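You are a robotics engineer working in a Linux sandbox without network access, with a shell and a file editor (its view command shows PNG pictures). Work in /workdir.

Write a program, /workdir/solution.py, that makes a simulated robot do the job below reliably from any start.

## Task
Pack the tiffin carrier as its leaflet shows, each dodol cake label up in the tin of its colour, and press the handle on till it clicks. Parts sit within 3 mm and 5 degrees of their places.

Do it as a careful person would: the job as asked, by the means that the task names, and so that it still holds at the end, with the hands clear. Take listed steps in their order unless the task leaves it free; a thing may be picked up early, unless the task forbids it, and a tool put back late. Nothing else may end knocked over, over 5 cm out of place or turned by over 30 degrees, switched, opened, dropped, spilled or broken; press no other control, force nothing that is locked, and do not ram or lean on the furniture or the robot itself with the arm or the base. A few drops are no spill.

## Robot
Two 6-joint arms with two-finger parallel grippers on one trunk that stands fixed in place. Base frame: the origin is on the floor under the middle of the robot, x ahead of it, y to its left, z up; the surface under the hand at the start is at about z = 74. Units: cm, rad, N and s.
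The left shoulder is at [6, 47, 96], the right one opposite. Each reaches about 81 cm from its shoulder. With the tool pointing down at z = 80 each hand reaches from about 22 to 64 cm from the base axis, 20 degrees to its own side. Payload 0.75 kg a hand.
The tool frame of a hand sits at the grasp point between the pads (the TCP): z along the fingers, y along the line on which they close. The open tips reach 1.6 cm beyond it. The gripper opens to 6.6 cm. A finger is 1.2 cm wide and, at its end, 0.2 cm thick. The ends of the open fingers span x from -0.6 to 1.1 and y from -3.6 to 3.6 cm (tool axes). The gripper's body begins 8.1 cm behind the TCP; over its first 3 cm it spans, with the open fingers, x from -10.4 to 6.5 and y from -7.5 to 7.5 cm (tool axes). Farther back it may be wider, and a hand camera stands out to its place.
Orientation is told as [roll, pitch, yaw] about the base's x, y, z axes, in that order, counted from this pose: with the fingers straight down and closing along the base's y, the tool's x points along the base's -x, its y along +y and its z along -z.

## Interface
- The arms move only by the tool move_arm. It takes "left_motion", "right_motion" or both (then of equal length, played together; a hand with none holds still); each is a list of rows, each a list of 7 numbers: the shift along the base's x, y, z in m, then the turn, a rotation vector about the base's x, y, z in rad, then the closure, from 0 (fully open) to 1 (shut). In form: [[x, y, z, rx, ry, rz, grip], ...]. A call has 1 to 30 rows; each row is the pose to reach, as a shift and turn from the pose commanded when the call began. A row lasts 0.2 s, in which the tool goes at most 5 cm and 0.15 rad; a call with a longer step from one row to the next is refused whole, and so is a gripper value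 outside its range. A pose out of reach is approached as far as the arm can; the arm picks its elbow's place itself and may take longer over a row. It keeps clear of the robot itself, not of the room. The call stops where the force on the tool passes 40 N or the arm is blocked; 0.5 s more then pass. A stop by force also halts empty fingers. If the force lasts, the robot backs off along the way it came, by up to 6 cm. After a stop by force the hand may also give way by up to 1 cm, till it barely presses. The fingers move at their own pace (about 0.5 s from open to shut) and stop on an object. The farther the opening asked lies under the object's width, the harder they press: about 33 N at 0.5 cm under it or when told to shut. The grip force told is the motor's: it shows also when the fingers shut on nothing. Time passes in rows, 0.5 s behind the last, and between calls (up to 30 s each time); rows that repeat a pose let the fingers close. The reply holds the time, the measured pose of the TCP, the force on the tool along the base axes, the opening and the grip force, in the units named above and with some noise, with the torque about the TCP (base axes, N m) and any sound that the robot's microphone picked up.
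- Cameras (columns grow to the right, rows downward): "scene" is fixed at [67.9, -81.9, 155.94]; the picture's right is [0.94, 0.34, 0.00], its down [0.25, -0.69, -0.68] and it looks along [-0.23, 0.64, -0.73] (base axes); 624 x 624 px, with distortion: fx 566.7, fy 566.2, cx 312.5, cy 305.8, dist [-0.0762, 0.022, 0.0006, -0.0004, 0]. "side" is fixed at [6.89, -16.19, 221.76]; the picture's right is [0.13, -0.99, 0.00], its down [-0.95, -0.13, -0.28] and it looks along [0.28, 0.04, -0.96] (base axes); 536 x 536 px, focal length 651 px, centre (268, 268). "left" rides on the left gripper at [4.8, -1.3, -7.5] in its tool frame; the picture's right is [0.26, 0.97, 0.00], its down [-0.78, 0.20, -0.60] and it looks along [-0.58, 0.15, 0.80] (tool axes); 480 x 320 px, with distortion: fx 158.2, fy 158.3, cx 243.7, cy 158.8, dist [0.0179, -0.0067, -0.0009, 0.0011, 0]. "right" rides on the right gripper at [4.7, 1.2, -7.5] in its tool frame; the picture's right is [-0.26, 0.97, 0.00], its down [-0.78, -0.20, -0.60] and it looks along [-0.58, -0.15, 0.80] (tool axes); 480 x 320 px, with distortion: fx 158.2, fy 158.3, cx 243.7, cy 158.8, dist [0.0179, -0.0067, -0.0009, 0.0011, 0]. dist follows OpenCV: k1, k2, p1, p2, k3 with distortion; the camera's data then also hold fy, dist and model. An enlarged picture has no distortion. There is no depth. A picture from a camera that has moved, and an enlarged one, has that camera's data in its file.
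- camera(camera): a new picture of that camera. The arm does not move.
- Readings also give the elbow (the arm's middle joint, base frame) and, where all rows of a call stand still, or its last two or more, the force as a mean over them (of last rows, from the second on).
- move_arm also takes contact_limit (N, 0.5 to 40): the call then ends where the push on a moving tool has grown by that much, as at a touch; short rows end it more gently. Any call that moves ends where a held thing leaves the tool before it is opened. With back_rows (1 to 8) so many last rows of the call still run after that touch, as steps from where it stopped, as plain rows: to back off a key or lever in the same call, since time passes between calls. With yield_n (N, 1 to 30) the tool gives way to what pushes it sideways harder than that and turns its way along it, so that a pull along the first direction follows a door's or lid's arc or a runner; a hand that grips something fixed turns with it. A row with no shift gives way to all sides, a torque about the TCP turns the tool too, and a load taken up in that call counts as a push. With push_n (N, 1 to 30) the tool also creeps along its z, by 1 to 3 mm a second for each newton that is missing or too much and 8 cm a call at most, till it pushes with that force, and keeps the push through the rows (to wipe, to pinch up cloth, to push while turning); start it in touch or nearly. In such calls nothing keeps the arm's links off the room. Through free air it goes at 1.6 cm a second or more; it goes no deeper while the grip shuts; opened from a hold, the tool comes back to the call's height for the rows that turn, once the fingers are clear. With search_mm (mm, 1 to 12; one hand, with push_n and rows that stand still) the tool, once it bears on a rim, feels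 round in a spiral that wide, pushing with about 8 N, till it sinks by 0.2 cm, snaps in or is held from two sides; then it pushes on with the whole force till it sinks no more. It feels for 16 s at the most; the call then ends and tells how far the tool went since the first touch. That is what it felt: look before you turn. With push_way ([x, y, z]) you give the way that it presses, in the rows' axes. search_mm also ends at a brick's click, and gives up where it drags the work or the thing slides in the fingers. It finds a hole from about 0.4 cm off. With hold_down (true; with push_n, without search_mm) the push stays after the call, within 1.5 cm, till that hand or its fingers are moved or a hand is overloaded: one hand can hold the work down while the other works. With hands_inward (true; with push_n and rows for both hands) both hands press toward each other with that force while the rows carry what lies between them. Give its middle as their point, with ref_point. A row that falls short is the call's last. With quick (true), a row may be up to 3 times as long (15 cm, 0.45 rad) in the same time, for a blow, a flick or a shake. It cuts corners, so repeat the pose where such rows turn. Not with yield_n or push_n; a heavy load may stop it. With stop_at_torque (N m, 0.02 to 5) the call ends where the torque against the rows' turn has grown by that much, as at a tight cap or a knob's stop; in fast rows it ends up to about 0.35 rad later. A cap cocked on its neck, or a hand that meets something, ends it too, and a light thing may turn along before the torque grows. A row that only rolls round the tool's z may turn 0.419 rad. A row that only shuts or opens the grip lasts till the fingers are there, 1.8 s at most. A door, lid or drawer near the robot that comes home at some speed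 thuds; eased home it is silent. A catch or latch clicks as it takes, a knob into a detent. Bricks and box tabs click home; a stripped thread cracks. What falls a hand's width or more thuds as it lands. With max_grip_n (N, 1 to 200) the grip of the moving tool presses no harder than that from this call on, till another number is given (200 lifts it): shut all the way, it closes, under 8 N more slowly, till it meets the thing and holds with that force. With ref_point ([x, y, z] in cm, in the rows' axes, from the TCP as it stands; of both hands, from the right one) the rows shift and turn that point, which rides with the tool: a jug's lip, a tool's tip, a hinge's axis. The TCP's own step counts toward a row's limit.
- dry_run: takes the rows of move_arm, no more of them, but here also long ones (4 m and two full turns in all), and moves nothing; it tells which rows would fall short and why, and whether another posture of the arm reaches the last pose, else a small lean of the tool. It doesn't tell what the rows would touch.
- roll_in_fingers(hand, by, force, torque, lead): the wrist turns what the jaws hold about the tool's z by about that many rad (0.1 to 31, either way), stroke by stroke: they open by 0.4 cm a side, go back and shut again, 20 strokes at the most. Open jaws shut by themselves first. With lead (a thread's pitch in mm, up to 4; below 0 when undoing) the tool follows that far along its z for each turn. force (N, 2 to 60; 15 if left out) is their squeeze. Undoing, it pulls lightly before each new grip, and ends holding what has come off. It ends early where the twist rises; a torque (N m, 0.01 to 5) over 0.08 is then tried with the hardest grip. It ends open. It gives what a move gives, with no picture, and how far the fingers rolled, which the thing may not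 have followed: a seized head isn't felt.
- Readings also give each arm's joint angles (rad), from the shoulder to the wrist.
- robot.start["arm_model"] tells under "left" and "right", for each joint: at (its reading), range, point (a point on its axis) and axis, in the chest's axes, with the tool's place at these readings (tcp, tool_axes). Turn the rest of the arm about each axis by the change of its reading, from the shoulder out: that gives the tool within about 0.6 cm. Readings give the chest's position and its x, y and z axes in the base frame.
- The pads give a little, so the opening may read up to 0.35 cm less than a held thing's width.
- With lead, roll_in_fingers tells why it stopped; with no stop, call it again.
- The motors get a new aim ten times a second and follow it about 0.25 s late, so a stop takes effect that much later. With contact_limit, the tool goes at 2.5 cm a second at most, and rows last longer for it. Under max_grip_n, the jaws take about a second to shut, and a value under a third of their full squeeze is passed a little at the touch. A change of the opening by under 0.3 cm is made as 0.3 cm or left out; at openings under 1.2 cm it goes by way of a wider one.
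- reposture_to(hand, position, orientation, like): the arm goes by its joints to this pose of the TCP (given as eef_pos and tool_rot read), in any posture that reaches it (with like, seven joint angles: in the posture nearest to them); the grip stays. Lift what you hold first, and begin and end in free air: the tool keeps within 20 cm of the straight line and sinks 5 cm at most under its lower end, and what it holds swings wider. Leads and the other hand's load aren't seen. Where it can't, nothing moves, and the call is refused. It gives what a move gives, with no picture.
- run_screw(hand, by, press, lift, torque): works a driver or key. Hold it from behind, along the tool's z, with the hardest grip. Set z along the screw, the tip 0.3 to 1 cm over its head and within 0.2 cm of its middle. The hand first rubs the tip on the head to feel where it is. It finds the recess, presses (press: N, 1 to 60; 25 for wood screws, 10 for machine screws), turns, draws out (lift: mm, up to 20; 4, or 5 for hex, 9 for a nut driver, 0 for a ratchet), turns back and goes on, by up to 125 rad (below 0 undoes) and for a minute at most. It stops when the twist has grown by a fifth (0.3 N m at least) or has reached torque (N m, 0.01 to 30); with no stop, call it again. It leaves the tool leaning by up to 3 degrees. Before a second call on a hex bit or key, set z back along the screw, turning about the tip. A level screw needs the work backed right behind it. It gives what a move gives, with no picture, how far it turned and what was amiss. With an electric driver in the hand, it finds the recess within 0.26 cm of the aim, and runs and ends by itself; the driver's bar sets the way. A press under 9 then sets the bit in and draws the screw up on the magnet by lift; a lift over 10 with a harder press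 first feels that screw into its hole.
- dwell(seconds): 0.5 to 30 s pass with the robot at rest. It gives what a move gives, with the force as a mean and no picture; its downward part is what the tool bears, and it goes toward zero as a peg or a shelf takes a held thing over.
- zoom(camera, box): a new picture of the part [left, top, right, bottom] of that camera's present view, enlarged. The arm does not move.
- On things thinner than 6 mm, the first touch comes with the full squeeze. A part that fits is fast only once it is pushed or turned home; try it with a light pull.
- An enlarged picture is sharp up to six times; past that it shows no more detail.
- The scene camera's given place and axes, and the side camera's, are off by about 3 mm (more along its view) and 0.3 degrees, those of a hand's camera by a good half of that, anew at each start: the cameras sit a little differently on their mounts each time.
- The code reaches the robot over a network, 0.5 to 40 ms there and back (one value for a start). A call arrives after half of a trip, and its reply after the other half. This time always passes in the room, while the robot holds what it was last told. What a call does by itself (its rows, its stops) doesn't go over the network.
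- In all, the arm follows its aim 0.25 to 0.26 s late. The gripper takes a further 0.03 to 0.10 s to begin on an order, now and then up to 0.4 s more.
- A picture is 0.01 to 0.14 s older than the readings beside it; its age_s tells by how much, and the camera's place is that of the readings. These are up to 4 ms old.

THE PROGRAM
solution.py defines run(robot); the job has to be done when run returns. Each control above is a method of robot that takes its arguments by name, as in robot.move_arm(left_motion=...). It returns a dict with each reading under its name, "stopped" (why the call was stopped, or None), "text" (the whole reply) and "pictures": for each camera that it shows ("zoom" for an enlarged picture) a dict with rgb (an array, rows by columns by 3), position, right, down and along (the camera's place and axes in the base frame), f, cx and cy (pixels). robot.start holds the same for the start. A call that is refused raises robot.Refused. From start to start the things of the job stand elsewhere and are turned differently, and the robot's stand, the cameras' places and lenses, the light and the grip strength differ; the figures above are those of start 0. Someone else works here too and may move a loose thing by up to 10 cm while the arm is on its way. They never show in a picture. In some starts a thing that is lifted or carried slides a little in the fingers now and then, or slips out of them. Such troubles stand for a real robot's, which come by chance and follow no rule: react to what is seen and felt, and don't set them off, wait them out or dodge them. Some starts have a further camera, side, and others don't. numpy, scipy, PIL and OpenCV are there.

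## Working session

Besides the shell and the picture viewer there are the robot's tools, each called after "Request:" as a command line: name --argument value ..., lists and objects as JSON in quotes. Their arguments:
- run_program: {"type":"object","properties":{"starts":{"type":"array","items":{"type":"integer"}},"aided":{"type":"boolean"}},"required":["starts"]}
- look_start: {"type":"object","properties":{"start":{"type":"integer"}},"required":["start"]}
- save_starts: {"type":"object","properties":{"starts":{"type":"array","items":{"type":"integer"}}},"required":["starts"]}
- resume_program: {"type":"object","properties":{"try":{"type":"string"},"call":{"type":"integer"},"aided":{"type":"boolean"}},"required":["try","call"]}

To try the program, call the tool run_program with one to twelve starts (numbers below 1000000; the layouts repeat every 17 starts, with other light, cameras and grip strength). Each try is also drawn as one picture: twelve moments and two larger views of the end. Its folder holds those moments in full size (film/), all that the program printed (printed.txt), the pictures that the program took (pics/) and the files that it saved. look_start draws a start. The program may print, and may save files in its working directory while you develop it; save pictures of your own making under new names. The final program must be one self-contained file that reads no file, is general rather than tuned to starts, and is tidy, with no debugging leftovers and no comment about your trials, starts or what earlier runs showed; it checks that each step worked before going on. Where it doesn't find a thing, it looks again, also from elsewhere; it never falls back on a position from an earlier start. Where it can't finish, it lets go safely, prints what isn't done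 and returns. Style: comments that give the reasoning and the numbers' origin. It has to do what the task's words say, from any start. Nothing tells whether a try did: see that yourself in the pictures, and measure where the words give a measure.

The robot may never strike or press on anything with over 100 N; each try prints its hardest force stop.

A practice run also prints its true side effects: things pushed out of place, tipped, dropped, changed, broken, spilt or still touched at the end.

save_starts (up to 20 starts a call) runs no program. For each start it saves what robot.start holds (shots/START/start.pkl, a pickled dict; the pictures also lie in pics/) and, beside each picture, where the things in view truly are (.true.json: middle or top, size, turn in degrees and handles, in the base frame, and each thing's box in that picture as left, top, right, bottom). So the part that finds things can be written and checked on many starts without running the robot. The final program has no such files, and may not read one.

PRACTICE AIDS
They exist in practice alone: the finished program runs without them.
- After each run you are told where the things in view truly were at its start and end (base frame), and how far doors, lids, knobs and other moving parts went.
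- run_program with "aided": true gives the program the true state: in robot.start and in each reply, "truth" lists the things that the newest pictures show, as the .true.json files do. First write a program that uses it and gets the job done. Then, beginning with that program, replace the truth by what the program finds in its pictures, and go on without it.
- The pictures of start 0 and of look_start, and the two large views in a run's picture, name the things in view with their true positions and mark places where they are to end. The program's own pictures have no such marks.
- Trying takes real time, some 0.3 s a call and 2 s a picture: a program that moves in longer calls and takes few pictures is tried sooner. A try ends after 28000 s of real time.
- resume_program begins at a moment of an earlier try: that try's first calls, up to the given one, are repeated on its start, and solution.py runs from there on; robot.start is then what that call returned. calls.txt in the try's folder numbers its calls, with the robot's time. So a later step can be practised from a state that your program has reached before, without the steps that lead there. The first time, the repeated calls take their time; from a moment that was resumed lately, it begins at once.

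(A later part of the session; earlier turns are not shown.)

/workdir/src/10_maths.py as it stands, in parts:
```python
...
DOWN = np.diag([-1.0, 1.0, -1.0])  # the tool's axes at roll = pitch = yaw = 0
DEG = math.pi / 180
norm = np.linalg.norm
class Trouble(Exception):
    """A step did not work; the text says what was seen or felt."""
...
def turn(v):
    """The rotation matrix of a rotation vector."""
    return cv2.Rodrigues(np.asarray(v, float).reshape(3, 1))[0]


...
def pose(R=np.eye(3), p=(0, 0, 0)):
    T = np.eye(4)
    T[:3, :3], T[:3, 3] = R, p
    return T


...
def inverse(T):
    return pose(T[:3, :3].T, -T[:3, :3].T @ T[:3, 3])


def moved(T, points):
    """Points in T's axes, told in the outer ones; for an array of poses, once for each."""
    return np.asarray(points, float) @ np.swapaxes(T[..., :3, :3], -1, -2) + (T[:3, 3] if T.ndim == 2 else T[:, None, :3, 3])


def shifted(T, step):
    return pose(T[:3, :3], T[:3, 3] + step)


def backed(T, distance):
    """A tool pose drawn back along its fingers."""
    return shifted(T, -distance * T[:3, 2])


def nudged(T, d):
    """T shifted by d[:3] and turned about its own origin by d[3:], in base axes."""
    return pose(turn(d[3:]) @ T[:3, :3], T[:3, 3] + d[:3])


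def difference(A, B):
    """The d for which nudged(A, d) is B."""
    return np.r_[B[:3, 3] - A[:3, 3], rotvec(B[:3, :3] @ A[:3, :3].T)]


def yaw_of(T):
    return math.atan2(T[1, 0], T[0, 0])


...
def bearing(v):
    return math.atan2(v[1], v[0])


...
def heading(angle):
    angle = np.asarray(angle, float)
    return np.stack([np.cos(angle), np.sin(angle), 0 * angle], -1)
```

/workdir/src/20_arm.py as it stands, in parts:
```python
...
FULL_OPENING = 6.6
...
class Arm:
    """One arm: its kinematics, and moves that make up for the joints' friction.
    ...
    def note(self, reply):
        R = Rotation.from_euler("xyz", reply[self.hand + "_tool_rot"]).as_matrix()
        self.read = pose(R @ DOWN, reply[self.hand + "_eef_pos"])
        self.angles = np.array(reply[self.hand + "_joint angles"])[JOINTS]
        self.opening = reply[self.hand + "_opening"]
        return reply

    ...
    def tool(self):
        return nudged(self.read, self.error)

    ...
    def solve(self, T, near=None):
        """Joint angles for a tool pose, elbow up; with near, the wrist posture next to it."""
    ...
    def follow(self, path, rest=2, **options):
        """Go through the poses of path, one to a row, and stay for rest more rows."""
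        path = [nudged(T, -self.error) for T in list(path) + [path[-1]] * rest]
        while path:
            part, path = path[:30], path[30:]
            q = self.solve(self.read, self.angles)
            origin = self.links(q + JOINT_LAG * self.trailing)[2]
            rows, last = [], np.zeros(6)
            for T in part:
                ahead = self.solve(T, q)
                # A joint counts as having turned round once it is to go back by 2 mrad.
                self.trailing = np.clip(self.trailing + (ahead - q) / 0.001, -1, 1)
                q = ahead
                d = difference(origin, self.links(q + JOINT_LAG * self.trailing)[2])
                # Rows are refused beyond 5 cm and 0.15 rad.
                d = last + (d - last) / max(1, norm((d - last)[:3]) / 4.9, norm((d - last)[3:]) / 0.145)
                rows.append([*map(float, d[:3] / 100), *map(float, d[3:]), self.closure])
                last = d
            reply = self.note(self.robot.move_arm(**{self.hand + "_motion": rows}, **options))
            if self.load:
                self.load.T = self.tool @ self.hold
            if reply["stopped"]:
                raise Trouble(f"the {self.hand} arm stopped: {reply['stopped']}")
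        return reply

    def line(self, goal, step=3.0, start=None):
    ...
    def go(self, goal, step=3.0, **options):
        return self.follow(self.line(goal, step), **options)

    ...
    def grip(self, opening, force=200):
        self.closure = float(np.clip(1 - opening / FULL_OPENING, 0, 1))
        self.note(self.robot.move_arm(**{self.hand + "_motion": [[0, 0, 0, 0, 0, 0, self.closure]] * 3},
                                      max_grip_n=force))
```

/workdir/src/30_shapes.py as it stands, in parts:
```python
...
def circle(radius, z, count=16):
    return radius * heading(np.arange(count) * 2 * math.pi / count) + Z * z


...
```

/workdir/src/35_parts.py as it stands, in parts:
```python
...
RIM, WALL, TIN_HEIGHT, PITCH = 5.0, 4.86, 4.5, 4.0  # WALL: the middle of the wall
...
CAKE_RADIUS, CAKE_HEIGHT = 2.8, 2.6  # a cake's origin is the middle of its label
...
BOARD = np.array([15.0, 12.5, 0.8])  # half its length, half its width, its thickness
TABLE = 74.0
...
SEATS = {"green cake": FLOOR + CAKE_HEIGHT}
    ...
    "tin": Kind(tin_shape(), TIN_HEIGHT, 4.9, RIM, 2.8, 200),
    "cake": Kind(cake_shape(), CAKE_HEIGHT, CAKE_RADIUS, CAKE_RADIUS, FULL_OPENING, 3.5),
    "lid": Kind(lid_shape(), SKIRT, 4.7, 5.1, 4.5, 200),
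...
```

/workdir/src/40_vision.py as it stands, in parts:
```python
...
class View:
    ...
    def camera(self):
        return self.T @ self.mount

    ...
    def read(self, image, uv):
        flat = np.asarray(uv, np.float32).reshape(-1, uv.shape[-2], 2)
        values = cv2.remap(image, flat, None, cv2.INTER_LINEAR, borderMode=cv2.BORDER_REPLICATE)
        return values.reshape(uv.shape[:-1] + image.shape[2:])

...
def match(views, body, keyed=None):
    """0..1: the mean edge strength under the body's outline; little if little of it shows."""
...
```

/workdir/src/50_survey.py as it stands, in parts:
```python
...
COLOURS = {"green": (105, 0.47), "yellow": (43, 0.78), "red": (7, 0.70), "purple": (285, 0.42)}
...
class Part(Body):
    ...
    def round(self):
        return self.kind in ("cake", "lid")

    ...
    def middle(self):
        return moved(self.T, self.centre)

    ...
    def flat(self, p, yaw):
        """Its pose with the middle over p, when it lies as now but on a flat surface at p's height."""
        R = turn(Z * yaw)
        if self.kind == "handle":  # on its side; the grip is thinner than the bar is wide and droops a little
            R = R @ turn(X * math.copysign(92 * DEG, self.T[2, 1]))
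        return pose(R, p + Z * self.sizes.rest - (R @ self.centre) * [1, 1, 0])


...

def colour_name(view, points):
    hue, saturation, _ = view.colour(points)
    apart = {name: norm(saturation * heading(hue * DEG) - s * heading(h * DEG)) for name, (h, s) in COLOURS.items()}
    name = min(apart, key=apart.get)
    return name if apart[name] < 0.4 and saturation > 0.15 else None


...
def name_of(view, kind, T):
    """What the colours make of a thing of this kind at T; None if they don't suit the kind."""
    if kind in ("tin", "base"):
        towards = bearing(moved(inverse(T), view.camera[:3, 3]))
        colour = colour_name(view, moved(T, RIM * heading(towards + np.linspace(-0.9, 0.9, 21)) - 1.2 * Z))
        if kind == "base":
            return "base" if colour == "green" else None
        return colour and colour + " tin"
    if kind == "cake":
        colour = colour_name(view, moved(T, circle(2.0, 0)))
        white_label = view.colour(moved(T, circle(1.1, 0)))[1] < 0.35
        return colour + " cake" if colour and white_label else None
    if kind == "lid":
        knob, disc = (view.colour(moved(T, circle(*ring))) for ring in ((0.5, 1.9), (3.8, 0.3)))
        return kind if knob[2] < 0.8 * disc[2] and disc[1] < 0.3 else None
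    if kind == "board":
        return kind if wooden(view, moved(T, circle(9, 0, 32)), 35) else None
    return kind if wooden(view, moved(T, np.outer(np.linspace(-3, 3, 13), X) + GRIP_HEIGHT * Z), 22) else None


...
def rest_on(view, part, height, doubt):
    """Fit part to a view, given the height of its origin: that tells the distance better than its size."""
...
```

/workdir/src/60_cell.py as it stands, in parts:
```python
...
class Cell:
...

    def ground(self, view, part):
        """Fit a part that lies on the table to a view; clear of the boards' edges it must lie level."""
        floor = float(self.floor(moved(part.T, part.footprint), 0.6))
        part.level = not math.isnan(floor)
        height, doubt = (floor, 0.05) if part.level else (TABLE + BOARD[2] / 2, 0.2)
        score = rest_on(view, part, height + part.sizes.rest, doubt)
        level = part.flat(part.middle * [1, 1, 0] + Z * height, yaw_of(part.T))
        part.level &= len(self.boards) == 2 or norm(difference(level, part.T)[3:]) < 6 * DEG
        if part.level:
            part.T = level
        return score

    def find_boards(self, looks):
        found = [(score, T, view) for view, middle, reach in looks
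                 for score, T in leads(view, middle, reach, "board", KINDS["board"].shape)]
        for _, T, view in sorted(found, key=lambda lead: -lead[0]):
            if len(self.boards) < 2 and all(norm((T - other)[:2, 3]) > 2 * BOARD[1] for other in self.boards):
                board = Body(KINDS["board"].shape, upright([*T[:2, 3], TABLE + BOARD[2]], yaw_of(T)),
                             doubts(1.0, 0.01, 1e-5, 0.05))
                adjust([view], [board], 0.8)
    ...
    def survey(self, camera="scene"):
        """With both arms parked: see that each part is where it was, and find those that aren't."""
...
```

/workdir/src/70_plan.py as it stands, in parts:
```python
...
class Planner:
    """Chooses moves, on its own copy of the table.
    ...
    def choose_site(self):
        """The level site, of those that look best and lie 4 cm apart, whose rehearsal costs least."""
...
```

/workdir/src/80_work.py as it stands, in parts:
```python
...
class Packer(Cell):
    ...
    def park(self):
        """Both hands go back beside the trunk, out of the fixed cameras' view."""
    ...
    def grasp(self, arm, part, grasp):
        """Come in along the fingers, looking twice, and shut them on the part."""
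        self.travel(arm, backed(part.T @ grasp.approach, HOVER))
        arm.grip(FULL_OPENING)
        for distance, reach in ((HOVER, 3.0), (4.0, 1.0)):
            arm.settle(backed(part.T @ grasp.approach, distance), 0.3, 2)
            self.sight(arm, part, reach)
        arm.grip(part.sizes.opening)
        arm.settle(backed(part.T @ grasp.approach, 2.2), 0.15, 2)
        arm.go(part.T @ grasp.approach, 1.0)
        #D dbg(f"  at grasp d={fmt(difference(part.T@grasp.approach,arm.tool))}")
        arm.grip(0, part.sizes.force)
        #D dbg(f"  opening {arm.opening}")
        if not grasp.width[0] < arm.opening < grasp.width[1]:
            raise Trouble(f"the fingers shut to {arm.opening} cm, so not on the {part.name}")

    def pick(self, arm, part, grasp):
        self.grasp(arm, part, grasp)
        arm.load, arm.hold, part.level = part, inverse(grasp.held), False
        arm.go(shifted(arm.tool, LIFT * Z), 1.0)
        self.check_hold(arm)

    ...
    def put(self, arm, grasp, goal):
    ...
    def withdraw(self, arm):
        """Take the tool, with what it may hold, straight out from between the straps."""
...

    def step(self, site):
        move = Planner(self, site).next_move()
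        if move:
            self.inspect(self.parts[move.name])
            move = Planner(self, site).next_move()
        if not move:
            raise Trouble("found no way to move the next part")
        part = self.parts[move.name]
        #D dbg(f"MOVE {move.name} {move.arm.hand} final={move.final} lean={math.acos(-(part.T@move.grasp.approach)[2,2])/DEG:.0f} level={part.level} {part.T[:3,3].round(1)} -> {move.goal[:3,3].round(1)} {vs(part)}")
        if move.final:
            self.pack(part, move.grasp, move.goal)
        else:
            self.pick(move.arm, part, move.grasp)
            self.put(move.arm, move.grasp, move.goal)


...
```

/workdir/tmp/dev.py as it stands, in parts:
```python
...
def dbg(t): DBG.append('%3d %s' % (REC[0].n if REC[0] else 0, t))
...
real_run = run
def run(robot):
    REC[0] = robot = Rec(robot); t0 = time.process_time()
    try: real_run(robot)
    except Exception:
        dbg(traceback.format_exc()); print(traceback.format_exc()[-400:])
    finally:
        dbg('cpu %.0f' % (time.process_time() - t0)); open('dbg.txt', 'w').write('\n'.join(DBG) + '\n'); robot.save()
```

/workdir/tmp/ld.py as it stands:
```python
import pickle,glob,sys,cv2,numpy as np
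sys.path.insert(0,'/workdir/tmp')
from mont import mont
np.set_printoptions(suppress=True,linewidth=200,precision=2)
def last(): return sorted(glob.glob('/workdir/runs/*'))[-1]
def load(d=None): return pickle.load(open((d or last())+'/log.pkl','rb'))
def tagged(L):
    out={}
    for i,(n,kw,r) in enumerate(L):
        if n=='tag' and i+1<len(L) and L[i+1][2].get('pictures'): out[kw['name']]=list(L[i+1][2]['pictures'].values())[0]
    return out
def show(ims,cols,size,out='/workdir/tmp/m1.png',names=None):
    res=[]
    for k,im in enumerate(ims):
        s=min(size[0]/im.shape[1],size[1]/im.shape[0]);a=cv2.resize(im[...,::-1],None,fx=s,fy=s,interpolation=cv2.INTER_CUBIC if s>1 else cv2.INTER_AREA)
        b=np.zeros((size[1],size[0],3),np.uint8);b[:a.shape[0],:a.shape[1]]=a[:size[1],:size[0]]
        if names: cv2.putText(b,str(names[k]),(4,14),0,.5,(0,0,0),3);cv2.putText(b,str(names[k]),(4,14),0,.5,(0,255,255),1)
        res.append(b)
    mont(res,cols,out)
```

View /workdir/tmp/m1.png

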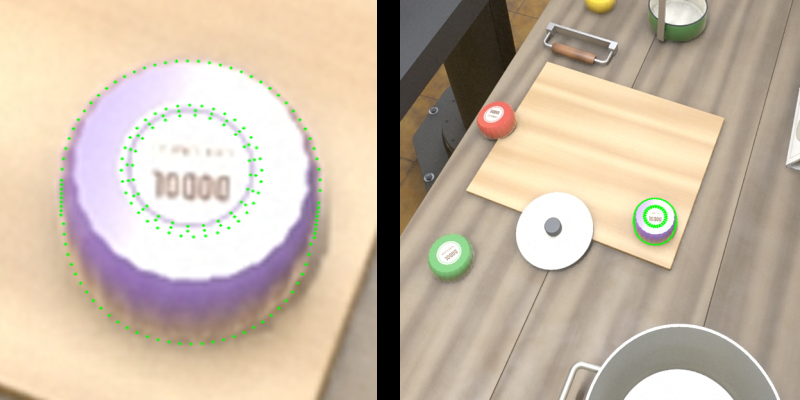

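```bash
cd /workdir && cat src/30_shapes.py | sed -n 1,139p | grep -v '^$' | cut -c1-130; grep -n "^def \|^class " src/10_maths.py | cut -d: -f2 | tr '\n' ' '; cat build.py
```

```text
# ----------------------------------------------------------------------------
# Shapes of the parts and of the gripper (measured in enlarged pictures)
# ----------------------------------------------------------------------------
def corners(xs, ys, zs):
    return np.array([[x, y, z] for x in xs for y in ys for z in zs], float)
def circle(radius, z, count=16):
    return radius * heading(np.arange(count) * 2 * math.pi / count) + Z * z
class Solid:
    """A convex body, kept as its face planes."""
    def __init__(self, vertices):
        self.vertices = np.asarray(vertices, float)
        planes = np.unique(ConvexHull(self.vertices).equations.round(5), axis=0)
        self.normals, self.offsets = planes[:, :3], planes[:, 3]
    def raised(self, height):
        return Solid(self.vertices + Z * height)
    def distance(self, points):
        """No more than the points' distance from the body; below zero inside it."""
        return (points @ self.normals.T + self.offsets).max(-1)
    def hides(self, points, eye, grow):
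        outside = points @ self.normals.T + self.offsets - grow
        rate = (eye - points) @ self.normals.T
        t = -outside / np.where(np.abs(rate) < 1e-9, 1e-9, rate)
        return np.where(rate < 0, t, 0).max(1).clip(0) < np.where(rate >= 0, t, 1).min(1).clip(None, 1)
class Wall:
    """A thin upright tube, such as the wall of a tin."""
    def __init__(self, radius, low, high):
        self.radius, self.low, self.high = radius, low, high
        self.vertices = np.vstack([circle(radius, z, 32) for z in np.linspace(low, high, 3)])
    def raised(self, height):
        return Wall(self.radius, self.low + height, self.high + height)
    def hides(self, points, eye, grow):
        d = eye - points
        a = (d[:, :2] ** 2).sum(1) + 1e-9
        b = (d[:, :2] * points[:, :2]).sum(1) / a
        hidden = np.zeros(len(points), bool)
        square = b * b - ((points[:, :2] ** 2).sum(1) - (self.radius + max(grow, 0)) ** 2) / a
        for sign in (-1, 1):
            t = -b + sign * np.sqrt(square.clip(0))
            z = points[:, 2] + t * d[:, 2]
            hidden |= (square > 0) & (t > 0) & (t < 1) & (z > self.low - grow) & (z < self.high + grow)
        return hidden
class Shape:
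    """The edges by which a part is recognised, and the bodies that hide things.
    An edge sample is a point, its tangent, the way to its lighter side (zero
    if either may be lighter), a direction from which alone it shows (zero if
    from any), and whether it tells the part's turn about its own axis.
    """
    def __init__(self):
        self.samples, self.barrels, self.solids = np.zeros((0, 13)), np.zeros((0, 8)), []
    def cloud(self):
        """Points on the shape, about 6 mm apart, to measure clearances to."""
        points = np.vstack([self.samples[:, :3], self.barrels[:, :3]] + [s.vertices for s in self.solids])
        return points[np.unique(np.round(points / 0.6), axis=0, return_index=True)[1]]
    def hull(self):
        """A coarse convex body round the shape, to measure a carried part's clearances from."""
        ways = corners(*[(-1, 0, 1)] * 3)
        return Solid(self.cloud[np.unique((self.cloud @ ways.T).argmax(0))])
    def add(self, points, tangents, lighter=0, facing=0, keyed=False):
        blank = np.zeros_like(points)
        self.samples = np.vstack([self.samples, np.c_[points, blank + tangents, blank + lighter,
                                                      blank + facing, blank[:, 0] + keyed]])
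    def line(self, a, b, gap=0.25, facing=0):
        a, b = np.array(a, float), np.array(b, float)
        count = max(1, round(norm(b - a) / gap))
        self.add(a + np.outer((np.arange(count) + 0.5) / count, b - a), unit(b - a), 0, facing, True)
    def loop(self, points, gap=0.25):
        for a, b in zip(points, np.roll(points, 1, 0)):
            self.line(a, b, gap)
    def ring(self, radius, z, count, lighter=0, facing=0):
        """lighter: +1 outside, -1 inside; facing: +1 its near half only, -1 its far half."""
        out = circle(1, 0, count)
        self.add(out * radius + Z * z, np.cross(Z, out), lighter * out, facing * out)
    def box(self, xs, ys, zs, gap=0.25):
        c = corners(xs, ys, zs)
        for i in range(8):
            for bit in (1, 2, 4):
                if not i & bit:
                    self.line(c[i], c[i | bit], gap)
        self.solids.append(Solid(c))
    def barrel(self, a, b, radius, gap=0.4, end_radius=None):
        """A cylinder or slim cone from a to b, known by its two outlines."""
        a, b = np.array(a, float), np.array(b, float)
        count, growth = max(1, round(norm(b - a) / gap)), (end_radius or radius) - radius
        share = (np.arange(count)[:, None] + 0.5) / count
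        rows = np.c_[a + share * (b - a), 0 * share + unit(b - a), radius + share * growth,
                     0 * share + growth / norm(b - a)]
        self.barrels = np.vstack([self.barrels, rows])
    def include(self, other, height):
        """Take in another shape, raised by height."""
        self.samples = np.vstack([self.samples, other.samples + height * np.eye(13)[2]])
        self.barrels = np.vstack([self.barrels, other.barrels + height * np.eye(8)[2]])
        self.solids += [solid.raised(height) for solid in other.solids]
    def edges(self, eye):
        """All samples as seen from eye (in the part's axes), and which of them show."""
        middle, axis, radius, flare = np.split(self.barrels, [3, 6, 7], 1)
        sight = np.cross(axis, np.cross(eye - middle, axis))
        lean = (radius / norm(sight, axis=1, keepdims=True)).clip(0, 1)
        outs = [lean * unit(sight) + side * np.sqrt(1 - lean ** 2) * np.cross(axis, unit(sight)) for side in (-1, 1)]
        s = np.vstack([self.samples] + [np.c_[middle + radius * out, axis + flare * out, np.zeros((len(out), 7))]
                                        for out in outs])
        return s, (((eye - s[:, :3]) * s[:, 9:12]).sum(1) >= 0) & ~self.hides(s[:, :3], eye, -0.02)
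    def hides(self, points, eye, grow):
        hidden = np.zeros(len(points), bool)
        for solid in self.solids:
            hidden |= solid.hides(points, eye, grow)
        return hidden
class Trouble(Exception) def unit(v) def turn(v) def rotvec(R) def swing(a, b) def pose(R=np.eye(3), p=(0, 0, 0)) def upright(p, yaw) def inverse(T) def moved(T, points) def shifted(T, step) def backed(T, distance) def nudged(T, d) def difference(A, B) def yaw_of(T) def tilt_of(T) def wrap(angle, period=2 * math.pi) def bearing(v) def from_segment(points, a, b) def camera_pose(picture) def heading(angle) import glob,sys,re
s=''.join(open(f).read() for f in sorted(glob.glob('/workdir/src/*.py')))
if 'final' in sys.argv: s=re.sub(r'^ *#D .*\n','',s,flags=re.M)
else:
    s=s.replace('#D ','')+open('/workdir/tmp/dev.py').read()
    for extra in sys.argv[1:]: s+=open(extra).read()
compile(s,'solution.py','exec');open('/workdir/solution.py','w').write(s);print(len(s.split('\n')),'lines')
```

```bash
cd /workdir && python - <<'E'
import re
def sub(f,a,b,n=1):
    s=open(f).read();assert s.count(a)>=1,(f,a);open(f,'w').write(s.replace(a,b,n))
open('tmp/ed.py','w').write('''def sub(f,a,b):
    f='/workdir/src/'+[g for g in __import__('os').listdir('/workdir/src') if g.startswith(str(f))][0]
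    s=open(f).read();assert s.count(a)==1,(f,s.count(a),a);open(f,'w').write(s.replace(a,b))
def subdef(f,name,new):
    """replace a whole def (top level or method)"""
    import re
    f='/workdir/src/'+[g for g in __import__('os').listdir('/workdir/src') if g.startswith(str(f))][0]
    L=open(f).read().split('\\n');i=[k for k,l in enumerate(L) if re.match(r'( {4})?def %s\\\\('%name,l)];assert len(i)==1,(name,i);i=i[0]
    ind=len(L[i])-len(L[i].lstrip());j=i+1
    while j<len(L) and (not L[j].strip() or len(L[j])-len(L[j].lstrip())>ind): j+=1
    while not L[j-1].strip(): j-=1
    L[i:j]=new.strip('\\n').split('\\n') if new else []
    open(f,'w').write('\\n'.join(L))
''')
E
cat > tmp/e1.py <<'E'
from ed import *
subdef(60,'ground','''
    def ground(self, view, part):
        """Fit a lying part to a view. It lies level unless a board's edge props it, with its middle off the board."""
        floor = float(self.floor(moved(part.T, part.footprint), 0.6))
        if self.floor(part.middle[None], 1.2) > TABLE:
            floor = TABLE + BOARD[2]
        part.level = not math.isnan(floor)
        if not part.level:
            for _ in range(2):
                sole = moved(part.T, part.footprint) - Z * part.sizes.rest * (part.kind == "handle")
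                score = rest_on(view, part, part.T[2, 3] + (self.floor(sole[:, None], 0) - sole[:, 2]).max(), 0.15)
            return score
        score = rest_on(view, part, floor + part.sizes.rest, 0.05)
        level = part.flat(part.middle * [1, 1, 0] + Z * floor, yaw_of(part.T))
        part.level = len(self.boards) == 2 or norm(difference(level, part.T)[3:]) < 6 * DEG
        if part.level:
            part.T = level
        return score
''')
subdef(50,'colour_name','''
def colour_name(view, points, paled=False):
    """The nearest of the four colours, if any is near. Glare leaves a paled surface its hue alone."""
    hue, saturation, _ = view.colour(points)
    apart = {name: norm((s if paled else saturation) * heading(hue * DEG) - s * heading(h * DEG))
             for name, (h, s) in COLOURS.items()}
    name = min(apart, key=apart.get)
    return name if apart[name] < 0.4 and saturation > 0.15 else None
''')
sub(50,'''    if kind in ("tin", "base"):
        towards = bearing(moved(inverse(T), view.camera[:3, 3]))
        colour = colour_name(view, moved(T, RIM * heading(towards + np.linspace(-0.9, 0.9, 21)) - 1.2 * Z))
''','''    front = heading(bearing(moved(inverse(T), view.camera[:3, 3])) + np.linspace(-0.9, 0.9, 21))
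    if kind in ("tin", "base"):
        colour = colour_name(view, moved(T, RIM * front - 1.2 * Z))
''')
sub(50,'''        colour = colour_name(view, moved(T, circle(2.0, 0)))
''','''        colour = (colour_name(view, moved(T, circle(2.0, 0)), paled=True)
                  or colour_name(view, moved(T, CAKE_RADIUS * front - 0.7 * Z), paled=True))
''')
sub(35,"FULL_OPENING, 3.5)","FULL_OPENING, 4.5)")
sub(20,'''            if reply["stopped"]:
''','''            if reply["stopped"]:
                if "left the tool" in reply["stopped"]:
                    self.load = None
''')
sub(80,'''        arm.load, arm.hold, part.level = part, inverse(grasp.held), False
''','''        self.taken = grasp, part.T
        arm.load, arm.hold, part.level = part, inverse(grasp.held), False
''')
sub(80,'''    def step(self, site):''','''    def let_go(self, arm):
        """After trouble: set a load back where it came from, or open and back away."""
        if arm.load:
            self.withdraw(arm)
            self.put(arm, *self.taken)
        elif arm.closure or arm.tool[2, 3] < TABLE + 8:
            if arm.closure == 1:
                arm.grip(min(arm.opening + 2.5, FULL_OPENING))
            arm.go(backed(arm.tool, 5), 1.5)
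        self.withdraw(arm)

    def step(self, site):''')
subdef(80,'run','''
def run(robot):
    packer, site, troubles = Packer(robot), None, 0
    while troubles < 4:
        try:
            for arm in reversed(packer.arms):
                if troubles:
                    packer.let_go(arm)
            packer.park()
            if len(packer.packed) == len(SEATS):
                return
            packer.survey()
            if packer.missing:
                raise Trouble(f"missing {packer.missing}")
            if site is None:
                site = Planner(packer).choose_site()
            packer.step(site)
        except Trouble as trouble:
            #D dbg(f"TROUBLE {trouble}")
            print(trouble)
            troubles += 1
''')
sub(80,'''        #D dbg(f"  opening {arm.opening}")''','''        #D dbg(f"  opening {arm.opening} force {self.robot.log[-1][2][arm.hand+'_finger_force']}")''')
E
cd tmp && python e1.py && cd .. && python build.py
```

```text
Traceback (most recent call last):
  File "/workdir/tmp/e1.py", line 2, in <module>
    subdef(60,'ground','''
    ~~~~~~^^^^^^^^^^^^^^^^
  File "/workdir/tmp/ed.py", line 8, in subdef
    L=open(f).read().split('\n');i=[k for k,l in enumerate(L) if re.match(r'( {4})?def %s\\('%name,l)];assert len(i)==1,(name,i);i=i[0]
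                                                                 ~~~~~~~~^^^^^^^^^^^^^^^^^^^^^^^^^^^^
re.PatternError: missing ), unterminated subpattern at position 19
```

Request:
run_program --starts '[0,16]' --aided true

```text
start 0: the program ran to its end; ended at 72 s after 34 calls; force stops 0; side effects: none; picture: runs/010_start0/film.png
truly, at the start (base frame, cm): green tiffin tin middle [49.0, -6.4, 83.9], turned -102.0 degrees; green dodol cake middle [34.4, -56.9, 75.3], turned -117.0 degrees; yellow tiffin tin middle [58.6, 31.9, 77.0], turned 132.0 degrees; yellow dodol cake middle [34.8, -6.7, 75.3], turned -144.0 degrees; red tiffin tin middle [58.4, 15.0, 77.0], turned 107.0 degrees; red dodol cake middle [30.1, -36.4, 75.8], turned -3.0 degrees; purple tiffin tin middle [38.8, 7.4, 76.8], turned 2.0 degrees; purple dodol cake middle [50.2, -24.6, 76.1], turned -99.0 degrees; tiffin lid middle [45.3, -49.2, 76.0], turned -179.0 degrees; tiffin handle middle [35.4, -18.3, 75.0], turned -2.0 degrees; tiffin tin board middle [44.4, 22.4, 74.4], turned -91.0 degrees; tiffin cake board middle [46.5, -35.7, 74.4], turned -92.0 degrees
truly, at the end (base frame, cm): green tiffin tin middle [49.0, -6.4, 83.9], turned -102.0 degrees; green dodol cake middle [34.4, -56.9, 75.3], turned -117.0 degrees; yellow tiffin tin middle [58.6, 31.9, 77.0], turned 132.0 degrees; yellow dodol cake middle [34.8, -6.7, 75.3], turned -144.0 degrees; red tiffin tin middle [58.4, 15.0, 77.0], turned 107.0 degrees; red dodol cake middle [30.1, -36.4, 75.8], turned -3.0 degrees; purple tiffin tin middle [38.8, 7.4, 76.8], turned 2.0 degrees; purple dodol cake middle [57.3, -43.6, 76.1], turned -165.0 degrees; tiffin lid middle [45.3, -49.2, 76.0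], turned -179.0 degrees; tiffin handle middle [35.4, -18.3, 75.0], turned -2.0 degrees
Traceback (most recent call last):
  File "solution.py", line 1853, in run
    try: real_run(robot)
         ~~~~~~~~^^^^^^^
  File "solution.py", line 1806, in run
    raise Trouble(f"missing {packer.missing}")
<run_path>.Trouble: missing ['purple cake']

start 16: the program ran to its end; ended at 480 s after 306 calls; force stops 0; side effects: tiffin tin1 is still touched; picture: runs/010_start16/film.png
truly, at the start (base frame, cm): green tiffin tin middle [49.8, -7.9, 83.9], turned -104.0 degrees; green dodol cake middle [33.5, -48.3, 76.1], turned 51.0 degrees; yellow tiffin tin middle [72.1, 29.0, 76.2], turned -158.0 degrees; yellow dodol cake middle [32.6, -17.9, 75.3], turned 146.0 degrees; red tiffin tin middle [35.1, 33.8, 77.0], turned 178.0 degrees; red dodol cake middle [35.7, -33.4, 76.1], turned -38.0 degrees; purple tiffin tin middle [44.3, 8.0, 76.9], turned -168.0 degrees; purple dodol cake middle [54.4, -22.2, 75.8], turned -134.0 degrees; tiffin lid middle [46.8, -40.9, 76.2], turned -90.0 degrees; tiffin handle middle [63.1, -34.8, 75.7], turned -153.0 degrees; tiffin cake board middle [47.3, -36.4, 74.4], turned -90.0 degrees; tiffin tin board middle [45.0, 22.1, 74.4], turned -82.0 degrees
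truly, at the end (base frame, cm): green tiffin tin middle [49.0, -30.0, 84.7], turned -149.0 degrees; green dodol cake middle [49.1, -30.0, 76.5], turned 30.0 degrees; yellow tiffin tin middle [49.1, -30.0, 81.0], turned 31.0 degrees; yellow dodol cake middle [32.6, -17.9, 75.3], turned 146.0 degrees; red tiffin tin middle [35.1, 33.8, 77.0], turned 178.0 degrees; red dodol cake middle [35.7, -33.4, 76.1], turned -38.0 degrees; purple tiffin tin middle [44.3, 8.0, 76.9], turned -168.0 degrees; purple dodol cake middle [43.1, -18.2, 75.3], turned -118.0 degrees; tiffin lid middle [51.7, -45.1, 76.2], turned -135.0 degrees; tiffin handle middle [63.1, -34.8, 75.7], turned -153.0 degrees; tiffin cake board middle [47.3, -36.4, 74.4], turned -90.0 degrees; tiffin leaflet middle [77.9, -4.7, 87.3], turned -90.0 degrees
The green cake lies 1.6 mm beside and 2.7 mm over its place.
Packed the green cake.
~~~~~~~~~~^^^^^^^^^^^^^^^^^^^
  File "solution.py", line 1732, in insert
    self.watch(part); dbg(f"  down {np.round(misfit(part,goal(0)),2)} {self.robot.heard()}")
    ~~~~~~~~~~^^^^^^
  File "solution.py", line 1694, in watch
    raise Trouble(f"the hands' cameras lost sight of the {'carrier' if scores[0] < SEEN else part.name}")
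<run_path>.Trouble: the hands' cameras lost sight of the carrier
```

```bash
cd /workdir; cat > tmp/d.sh <<'E'
#!/bin/sh
# d.sh RUN [regex]  : filtered debug log
grep -E "${2:-MOVE|TROUBLE|##|watch|gate|down|released|press|Error|cpu}" /workdir/runs/$1/dbg.txt | cut -c1-${3:-170} | tr -s ' '
E
chmod +x tmp/d.sh; tmp/d.sh 010_start0 | head -70
```

```text
 6 MOVE purple cake right final=False lean=1 level=False [ 50.1 -24.7 77. ] -> [ 57.5 -43.5 77.4] vs[-0.1 -0.1 -0.4 t1/0 y0]
 34 cpu 19
```

```bash
cd /workdir && sed -i "s/def %s\\\\\\\\(/def %s[(]/" tmp/ed.py && grep -c '\[(\]' tmp/ed.py && cd tmp && python e1.py && cd .. && python build.py; tmp/d.sh 010_start16 "MOVE|TROUBLE|##|watch|gate|down|released|press|Error|cpu|put|hold|opening" | head -90
```

```text
1
1889 lines
 6 MOVE lid right final=False lean=0 level=True [ 46.1 -40.8 75.4] -> [ 51.5 -45. 75.4] vs[-0.7 0.1 -0.0 t0/0 y0]
 18 opening 2.06
 20 hold lid 0.79 d=(-0.10 0.13 0.07|-0.2 -0.4 -0.0) vs[-0.3 -0.1 0.0 t0/0 y0]
 23 hold lid 0.79 d=(-0.00 0.00 0.00|-0.1 0.0 -0.0) vs[-0.2 0.1 0.1 t3/4 y0]
 26 put d=(-0.24 0.05 -0.00|0.0 0.1 -0.1)
 35 MOVE purple cake right final=False lean=11 level=False [ 53.8 -21.7 77. ] -> [ 42.5 -18. 76.6] vs[-0.6 0.2 -0.1 t11/11 y0]
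 47 opening 5.53
 49 hold purple cake 0.74 d=(-0.33 0.10 -0.39|0.6 0.4 -0.0) vs[-0.1 0.0 0.3 t10/11 y0]
 51 hold purple cake 0.73 d=(-0.00 -0.00 -0.00|-0.6 0.2 -0.0) vs[-0.3 0.2 -0.0 t1/1 y0]
 54 put d=(-0.07 -0.07 0.08|-0.3 0.3 -0.3)
 62 MOVE base right final=False lean=0 level=True [49.1 -7.8 78.5] -> [ 48.5 -30. 79.3] vs[-0.7 0.1 0.0 t0/0 y1]
 74 opening 0.2
 76 hold base 0.69 d=(-0.16 -0.10 -0.21|-0.2 -2.3 0.0) vs[-0.3 0.1 0.0 t1/2 y-2]
 78 hold base 0.72 d=(0.01 -0.00 0.03|0.3 0.6 -0.0) vs[-0.8 0.3 -0.2 t1/2 y-2]
 81 put d=(0.09 -0.04 -0.11|-0.0 -0.3 -0.0)
 90 MOVE green cake right final=True lean=1 level=False [ 32.9 -47.9 77. ] -> [ 48.4 -29.9 77.6] vs[-0.6 0.4 -0.4 t1/0 y0]
102 opening 5.44
104 hold green cake 0.72 d=(-0.13 0.14 0.10|-0.1 0.3 -0.0) vs[-0.3 0.1 -0.3 t1/0 y0]
111 watch [0.46 0.42 0.56 0.73] [1.21 1.87 2.18] dtool=(-0.11 -0.14 0.01|0.1 -0.2 1.3) rel[-0.05 -0.11 0.02 t1/0 y0]
117 watch [0.48 0.46 0.53 0.72] [2.19 1.89 2.19] dtool=(0.06 -0.02 -0.00|-0.1 -0.0 -0.2) rel[-0.07 -0.13 -0.05 t1/0 y0]
117 gate 0 h=21.7 beside=0.33 over=0.10 tilt=0.2 carrier tilt=0.2
120 watch [0.49 0.44 0.52 0.73] [2.19 1.93 2.19] dtool=(-0.02 0.01 -0.01|-0.1 -0.0 -0.2) rel[-0.00 -0.07 -0.00 t0/0 y0]
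120 gate 0 h=21.7 beside=0.14 over=-0.05 tilt=0.3 carrier tilt=0.2
125 watch [0.55 0.47 0.51 0.71] [2.24 1.91 2.24] dtool=(-0.02 0.03 0.09|-0.1 0.1 -0.0) rel[-0.06 -0.02 0.02 t0/0 y0]
125 gate 1 h=16.2 beside=0.29 over=0.13 tilt=0.9 carrier tilt=0.2
131 watch [0.58 0.49 0.44 0.53] [2.04 1.87 2.01] dtool=(-0.03 0.03 0.04|0.2 0.0 -0.1) rel[-0.05 0.03 0.17 t1/0 y0]
131 gate 2 h=10.8 beside=0.04 over=-0.05 tilt=3.6 carrier tilt=0.2
137 watch [0.55 0.45 0.52 0.52] [2.05 1.77 1.94] dtool=(-0.04 0.04 0.04|-0.1 0.0 0.5) rel[0.02 -0.10 0.22 t0/0 y0]
137 gate 3 h=5.3 beside=0.30 over=0.27 tilt=1.4 carrier tilt=0.2
141 watch [0.54 0.47 0.51 0.52] [2.04 1.81 2.04] dtool=(0.03 -0.01 -0.03|0.0 0.1 0.2) rel[0.01 -0.01 0.23 t0/0 y0]
141 gate 3 h=5.3 beside=0.26 over=0.08 tilt=1.4 carrier tilt=0.2
146 watch [0.55 0.47 0.51 0.52] [2.05 1.78 2.04] dtool=(-0.02 -0.02 0.02|0.0 -0.0 0.2) rel[0.08 -0.02 0.25 t0/0 y0]
146 gate 3 h=5.3 beside=0.22 over=0.10 tilt=1.1 carrier tilt=0.2
152 watch [0.47 0.53 0.61 0.57] [2.18 2.01 2.18] dtool=(-0.07 0.00 -0.04|0.3 -0.1 -0.1) rel[-0.02 -0.06 0.15 t0/0 y0]
152 gate 4 h=1.5 beside=0.18 over=-0.10 tilt=0.3 carrier tilt=0.2
158 watch [0.48 0.54 0.58 0.58] [2.17 2.17 2.17] dtool=(0.02 -0.02 -0.03|0.2 0.0 0.1) rel[-0.03 -0.06 0.14 t0/0 y0]
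158 gate 4 h=1.5 beside=0.30 over=-0.01 tilt=0.7 carrier tilt=0.2
164 watch [0.48 0.54 0.58 0.56] [2.16 2.16 2.16] dtool=(-0.00 -0.02 0.01|-0.1 -0.1 0.2) rel[-0.01 -0.07 0.08 t1/0 y0]
164 gate 4 h=1.5 beside=0.43 over=0.23 tilt=1.9 carrier tilt=0.1
170 watch [0.48 0.52 0.59 0.58] [2.18 2.03 2.19] dtool=(0.04 0.04 0.01|-0.1 -0.0 0.1) rel[-0.07 -0.12 0.12 t0/0 y0]
170 gate 4 h=1.5 beside=0.25 over=0.07 tilt=0.8 carrier tilt=0.1
176 watch [0.47 0.54 0.54 0.58] [2.13 2.02 2.13] dtool=(-0.04 -0.07 -0.03|0.0 0.2 0.1) rel[-0.11 -0.12 0.12 t1/0 y0]
176 gate 4 h=1.5 beside=0.33 over=-0.13 tilt=1.1 carrier tilt=0.2
182 watch [0.49 0.53 0.58 0.58] [2.18 2.17 2.17] dtool=(-0.01 0.02 0.00|-0.1 -0.1 0.0) rel[-0.05 -0.10 0.09 t1/0 y0]
182 gate 4 h=1.5 beside=0.50 over=0.24 tilt=0.7 carrier tilt=0.2
188 watch [0.48 0.52 0.61 0.59] [2.19 2.02 2.19] dtool=(0.01 0.04 0.01|0.1 -0.2 0.1) rel[-0.04 -0.10 0.19 t0/0 y0]
188 gate 4 h=1.5 beside=0.17 over=0.04 tilt=0.2 carrier tilt=0.1
191 watch [0.47 0.47 0.54 0.54] [2.02 1.92 2.02] dtool=(-0.01 -0.03 -0.00|0.0 0.1 0.1) rel[-0.05 -0.09 0.09 t0/0 y0]
191 down [0.13 0.35 0.02] 0
196 watch [0.51 0.47 0.62 0.6 ] [2.19 2.07 2.19] dtool=(0.07 0.00 -0.00|-0.4 -0.1 0.4) rel[0.08 -0.10 0.02 t0/0 y0]
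196 released [0.16 0.27 0.03] vs[-0.3 -0.1 0.0 t2/0 y0] vs[-0.4 0.1 -0.0 t0/0 y-1]
206 MOVE yellow tin left final=False lean=38 level=True [71.5 29.1 78.5] -> [33.5 -4.5 78.5] vs[-0.6 0.1 0.0 t0/0 y0]
219 opening 0.43
221 hold yellow tin 0.70 d=(-0.33 0.10 0.05|-1.9 -1.7 -2.5) vs[0.1 0.1 -0.2 t2/0 y4]
224 hold yellow tin 0.70 d=(0.08 0.10 0.01|-0.7 0.8 -1.3) vs[0.2 1.0 -0.6 t1/1 y-0]
227 put d=(0.05 0.20 -0.24|-0.0 -0.3 0.4)
236 MOVE yellow tin right final=True lean=0 level=True [32.5 -5.1 78.5] -> [ 48.4 -29.9 83.3] vs[-0.6 0.3 0.0 t0/0 y-0]
249 opening 0.18
251 hold yellow tin 0.68 d=(-0.13 0.16 -0.01|-0.2 0.2 0.2) vs[-0.4 0.1 0.1 t0/1 y-1]
256 watch [0.43 0.56 0.46 0.67] [1.33 2.12 2.12] dtool=(-0.28 0.26 0.04|0.1 -0.5 -0.0) rel[0.03 0.01 -0.05 t1/0 y-1]
261 watch [0.46 0.56 0.5 0.68] [2.2 2.2 2.2] dtool=(-0.03 -0.06 -0.03|-0.0 -0.0 0.5) rel[0.01 0.02 -0.05 t0/0 y-0]
261 gate 0 h=17.9 beside=0.25 over=0.05 tilt=0.4 carrier tilt=0.1
265 watch [0.46 0.56 0.5 0.67] [2.19 2.19 2.19] dtool=(-0.02 0.05 0.01|0.0 0.0 0.0) rel[0.04 0.00 -0.01 t0/0 y0]
265 gate 0 h=17.9 beside=0.13 over=-0.01 tilt=0.2 carrier tilt=0.1
271 watch [0.51 0.57 0.46 0.65] [2.2 2.19 2.19] dtool=(0.01 -0.04 -0.01|0.0 0.0 -0.1) rel[0.02 -0.03 -0.01 t0/0 y1]
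271 gate 1 h=14.7 beside=0.17 over=0.14 tilt=0.3 carrier tilt=0.0
276 watch [0.51 0.57 0.46 0.64] [2.18 2.18 2.18] dtool=(0.02 0.02 -0.02|-0.0 -0.0 -0.2) rel[0.08 -0.07 -0.01 t0/0 y0]
276 gate 1 h=14.7 beside=0.04 over=-0.06 tilt=0.3 carrier tilt=0.0
282 watch [0.53 0.59 0.44 0.63] [2.19 2.19 2.19] dtool=(0.02 0.01 -0.04|-0.0 0.0 -0.4) rel[0.01 -0.05 -0.00 t0/0 y-1]
282 gate 2 h=13.5 beside=0.13 over=-0.05 tilt=0.0 carrier tilt=0.1
288 watch [0.53 0.59 0.46 0.61] [2.2 2.2 2.2] dtool=(0.01 -0.03 0.03|0.0 -0.0 0.2) rel[0.07 -0.02 -0.03 t0/0 y-0]
288 gate 2 h=13.5 beside=0.08 over=0.02 tilt=0.4 carrier tilt=0.1
291 watch [0.56 0.57 0.44 0.63] [2.21 2.21 2.2 ] dtool=(-0.04 0.02 -0.00|-0.0 -0.0 0.3) rel[0.00 -0.00 -0.04 t0/0 y-0]
291 gate 3 h=11.7 beside=0.08 over=0.21 tilt=0.3 carrier tilt=0.1
294 watch [0.55 0.56 0.41 0.59] [2.11 1.8 2.11] dtool=(-0.02 0.08 0.07|-0.0 -0.0 -0.3) rel[0.01 0.04 0.07 t0/0 y-1]
294 gate 4 h=9.0 beside=0.11 over=0.18 tilt=0.3 carrier tilt=0.1
297 watch [0.53 0.54 0.41 0.58] [2.05 2.06 2.06] dtool=(-0.03 -0.03 0.01|0.0 -0.0 0.8) rel[0.10 0.03 -0.07 t0/0 y-1]
297 gate 5 h=6.3 beside=0.14 over=-0.09 tilt=0.2 carrier tilt=0.1
300 watch [0.48 0.51 0.4 0.61] [2.01 1.99 2. ] dtool=(-0.01 -0.02 -0.06|0.0 -0.1 -0.1) rel[-0.05 0.05 0.02 t1/0 y-0]
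300 gate 6 h=3.7 beside=0.07 over=0.05 tilt=0.4 carrier tilt=0.1
303 watch [0.4 0.48 0.44 0.62] [1.94 1.51 1.55] dtool=(-0.03 -0.02 -0.03|-0.2 0.1 0.4) rel[-0.02 0.07 -0.04 t1/0 y-1]
303 gate 7 h=1.0 beside=0.06 over=-0.04 tilt=0.4 carrier tilt=0.1
306 watch [0.37 0.51 0.39 0.61] [1.85 1.58 1.89] dtool=(0.05 -0.03 -0.00|0.7 0.3 -0.6) rel[-0.16 0.15 -0.08 t0/0 y3]
 self.watch(part); dbg(f" down {np.round(misfit(part,goal(0)),2)} {self.robot.heard()}")
 File "solution.py", line 1694, in watch
306 cpu 93
```

```bash
cd /workdir && cat > tmp/a2.py <<'E'
exec(open('/workdir/tmp/lib.py').read())
L=[e for e in load(sys.argv[1]) if e[0]!='tag']
class RB: start=L[0][2]
a=Arm(RB,'right');C=a.read.copy();q0=a.solve(a.read,a.angles);c0=q0
for i,(n,kw,r) in enumerate(L):
    if n!='move_arm': continue
    if 'right_motion' in kw:
        row=np.array(kw['right_motion'][-1]);C=nudged(C,np.r_[row[:3]*100,row[3:6]])
        a.note(r);q=a.solve(a.read,a.angles);c=a.solve(C,q)
        if int(sys.argv[2])<=i<=int(sys.argv[3]): print(i,len(kw['right_motion']),'dc',np.round((c-c0)*1e3).astype(int),'dq',np.round((q-q0)*1e3).astype(int),'c-q',np.round((c-q)*1e3).astype(int))
        q0,c0=q,c
E
python tmp/a2.py runs/010_start16 133 189 | tr -s ' '
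```

```text
133 3 dc [ -5 16 -24 -11 12 3] dq [-5 16 -7 -3 3 1] c-q [ -7 -6 14 7 -47 -5]
134 3 dc [ 4 1 -3 3 2 0] dq [ 0 1 -2 -1 0 4] c-q [ -2 -7 13 10 -45 -9]
135 3 dc [ 3 -2 -2 6 3 -7] dq [ 2 0 0 0 1 -2] c-q [ -1 -8 12 16 -43 -14]
138 3 dc [ 5 -22 25 3 -17 15] dq [ 6 1 5 5 -4 8] c-q [ -2 -31 32 13 -55 -7]
139 3 dc [ -8 26 -19 -10 -1 1] dq [-5 -1 1 -2 -8 0] c-q [ -5 -4 12 5 -49 -6]
142 3 dc [ 9 -25 19 -3 8 6] dq [ 5 2 8 -7 -1 8] c-q [ -1 -31 23 9 -39 -8]
143 3 dc [ -7 12 -27 14 8 -8] dq [ -2 0 -15 9 11 -8] c-q [ -6 -20 11 13 -42 -8]
144 3 dc [ -1 7 17 -11 -11 7] dq [-2 1 1 -5 -2 6] c-q [ -6 -13 27 7 -51 -7]
147 6 dc [ 7 71 32 11 -99 -9] dq [ 3 64 31 2 -95 -1] c-q [ -2 -6 28 17 -54 -15]
148 3 dc [ -8 8 -24 2 8 -6] dq [ -4 6 -8 5 0 -12] c-q [ -6 -4 12 14 -46 -10]
149 3 dc [ 1 2 -1 -12 3 10] dq [ 0 0 0 -6 -1 9] c-q [ -5 -3 11 8 -43 -9]
150 3 dc [ 1 2 -1 11 3 -6] dq [-1 2 -1 2 4 0] c-q [ -2 -3 11 17 -43 -15]
153 3 dc [ 8 -25 2 -13 4 -1] dq [ 7 0 -4 -3 8 -5] c-q [ -1 -28 16 8 -48 -11]
154 3 dc [-8 25 -8 -1 1 3] dq [-2 0 -3 -5 -2 5] c-q [ -7 -3 11 11 -45 -12]
155 3 dc [-2 3 -4 12 3 -5] dq [-5 5 -2 10 1 -7] c-q [ -4 -5 10 14 -43 -10]
156 3 dc [ 7 -21 -2 -14 2 7] dq [ 3 1 -7 -8 6 1] c-q [ -1 -26 14 8 -47 -4]
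159 3 dc [ 5 -10 27 -4 -13 6] dq [ 4 -4 16 -1 -11 4] c-q [ 1 -32 26 5 -49 -2]
160 3 dc [ -5 13 -25 -1 16 0] dq [ 0 0 -17 -4 16 6] c-q [ -5 -20 18 8 -50 -9]
161 3 dc [ -3 12 20 11 -15 -10] dq [ -2 0 19 6 -18 -9] c-q [ -6 -8 19 12 -47 -10]
162 3 dc [ 0 2 -28 -12 18 6] dq [ 0 0 -18 -9 13 1] c-q [ -6 -6 9 9 -42 -6]
165 3 dc [ 7 -25 27 14 -12 4] dq [ 3 0 10 8 -3 6] c-q [ -2 -32 27 15 -51 -7]
166 3 dc [ -8 23 -21 -3 11 -8] dq [-3 -1 -6 0 2 -5] c-q [ -6 -8 11 13 -42 -10]
167 3 dc [ 0 4 -2 -2 1 2] dq [-1 1 -1 0 1 -1] c-q [ -5 -5 10 11 -41 -7]
168 3 dc [ 2 2 0 -2 1 4] dq [ 0 4 -3 0 4 5] c-q [ -3 -7 13 10 -44 -8]
171 3 dc [ 5 -29 29 3 -18 -4] dq [ 1 -2 18 1 -14 -4] c-q [ 0 -33 25 12 -48 -8]
172 3 dc [ -5 0 -26 3 15 4] dq [ 1 0 -11 0 10 5] c-q [ -5 -32 10 14 -43 -8]
173 3 dc [ -3 2 2 1 -10 -7] dq [-2 -1 -4 3 -5 -8] c-q [ -7 -29 16 12 -48 -8]
174 3 dc [ -1 15 16 -11 10 8] dq [-3 -1 14 -8 3 5] c-q [ -5 -13 19 8 -40 -4]
177 3 dc [ 9 -20 2 11 -17 0] dq [ 6 0 -1 2 -3 4] c-q [ -2 -33 22 17 -55 -8]
178 3 dc [ -8 19 -21 2 -1 -8] dq [ -3 0 -10 2 -6 1] c-q [ -8 -13 11 18 -50 -17]
179 3 dc [-1 5 17 -1 14 -5] dq [-3 -1 7 6 6 -9] c-q [ -6 -8 21 11 -42 -13]
180 3 dc [ 6 3 -19 -13 -5 7] dq [ -1 2 -13 -10 4 4] c-q [ 0 -7 14 9 -51 -9]
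183 3 dc [ 4 -26 30 14 -11 1] dq [ 4 0 18 7 -11 0] c-q [ 0 -32 27 15 -52 -8]
184 3 dc [ -7 15 -23 -2 14 -4] dq [-2 -1 1 -1 -2 -5] c-q [ -5 -15 3 15 -36 -7]
185 3 dc [ -1 10 -10 2 8 7] dq [ 0 -1 -18 1 12 3] c-q [ -5 -5 10 15 -41 -3]
186 3 dc [ -1 3 22 -1 -12 0] dq [-2 1 10 6 -6 0] c-q [ -4 -3 23 8 -46 -3]
189 6 dc [ 8 29 8 -13 -33 2] dq [ 5 22 7 -18 -29 9] c-q [ -1 3 24 12 -50 -11]
```

```bash
cd /workdir && cat > tmp/x1.py <<'E'
def real_run(robot):
    global JOINT_LAG
    p=Packer(robot);a=p.right;base=JOINT_LAG/.85
    G=pose(turn(Z*0.6)@DOWN,[46,-28,100]);a.go(G,3);G=shifted(G,-6*Z);a.go(G,1)
    for name,k,n,rest in (('step',.85,1,2),('ramp4',.85,4,2),('ramp10',.85,10,2),('ramp4k1',1.0,4,2),('ramp4k.6',.6,4,2),('ramp10k1',1.0,10,3)):
        JOINT_LAG=base*k;rng=np.random.default_rng(1);E=[]
        for t in range(10):
            g=nudged(G,rng.normal(size=6)*[.2,.2,.2,.005,.005,.005]);e=[]
            for it in range(3):
                s=a.tool;d=difference(s,g);a.follow([nudged(s,d*j/n) for j in range(1,n+1)],rest)
                d=difference(a.tool,g);e.append([norm(d[:2])*10,abs(d[2])*10,norm(d[3:])/DEG])
            E.append(e)
        E=np.array(E);print(name,'xy',np.sqrt((E[...,0]**2).mean(0)).round(1),'max',E[...,0].max(0).round(1),'z',np.sqrt((E[...,1]**2).mean(0)).round(1),'ang',np.sqrt((E[...,2]**2).mean(0)).round(2))
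E
python build.py tmp/x1.py
```

```text
1902 lines
```

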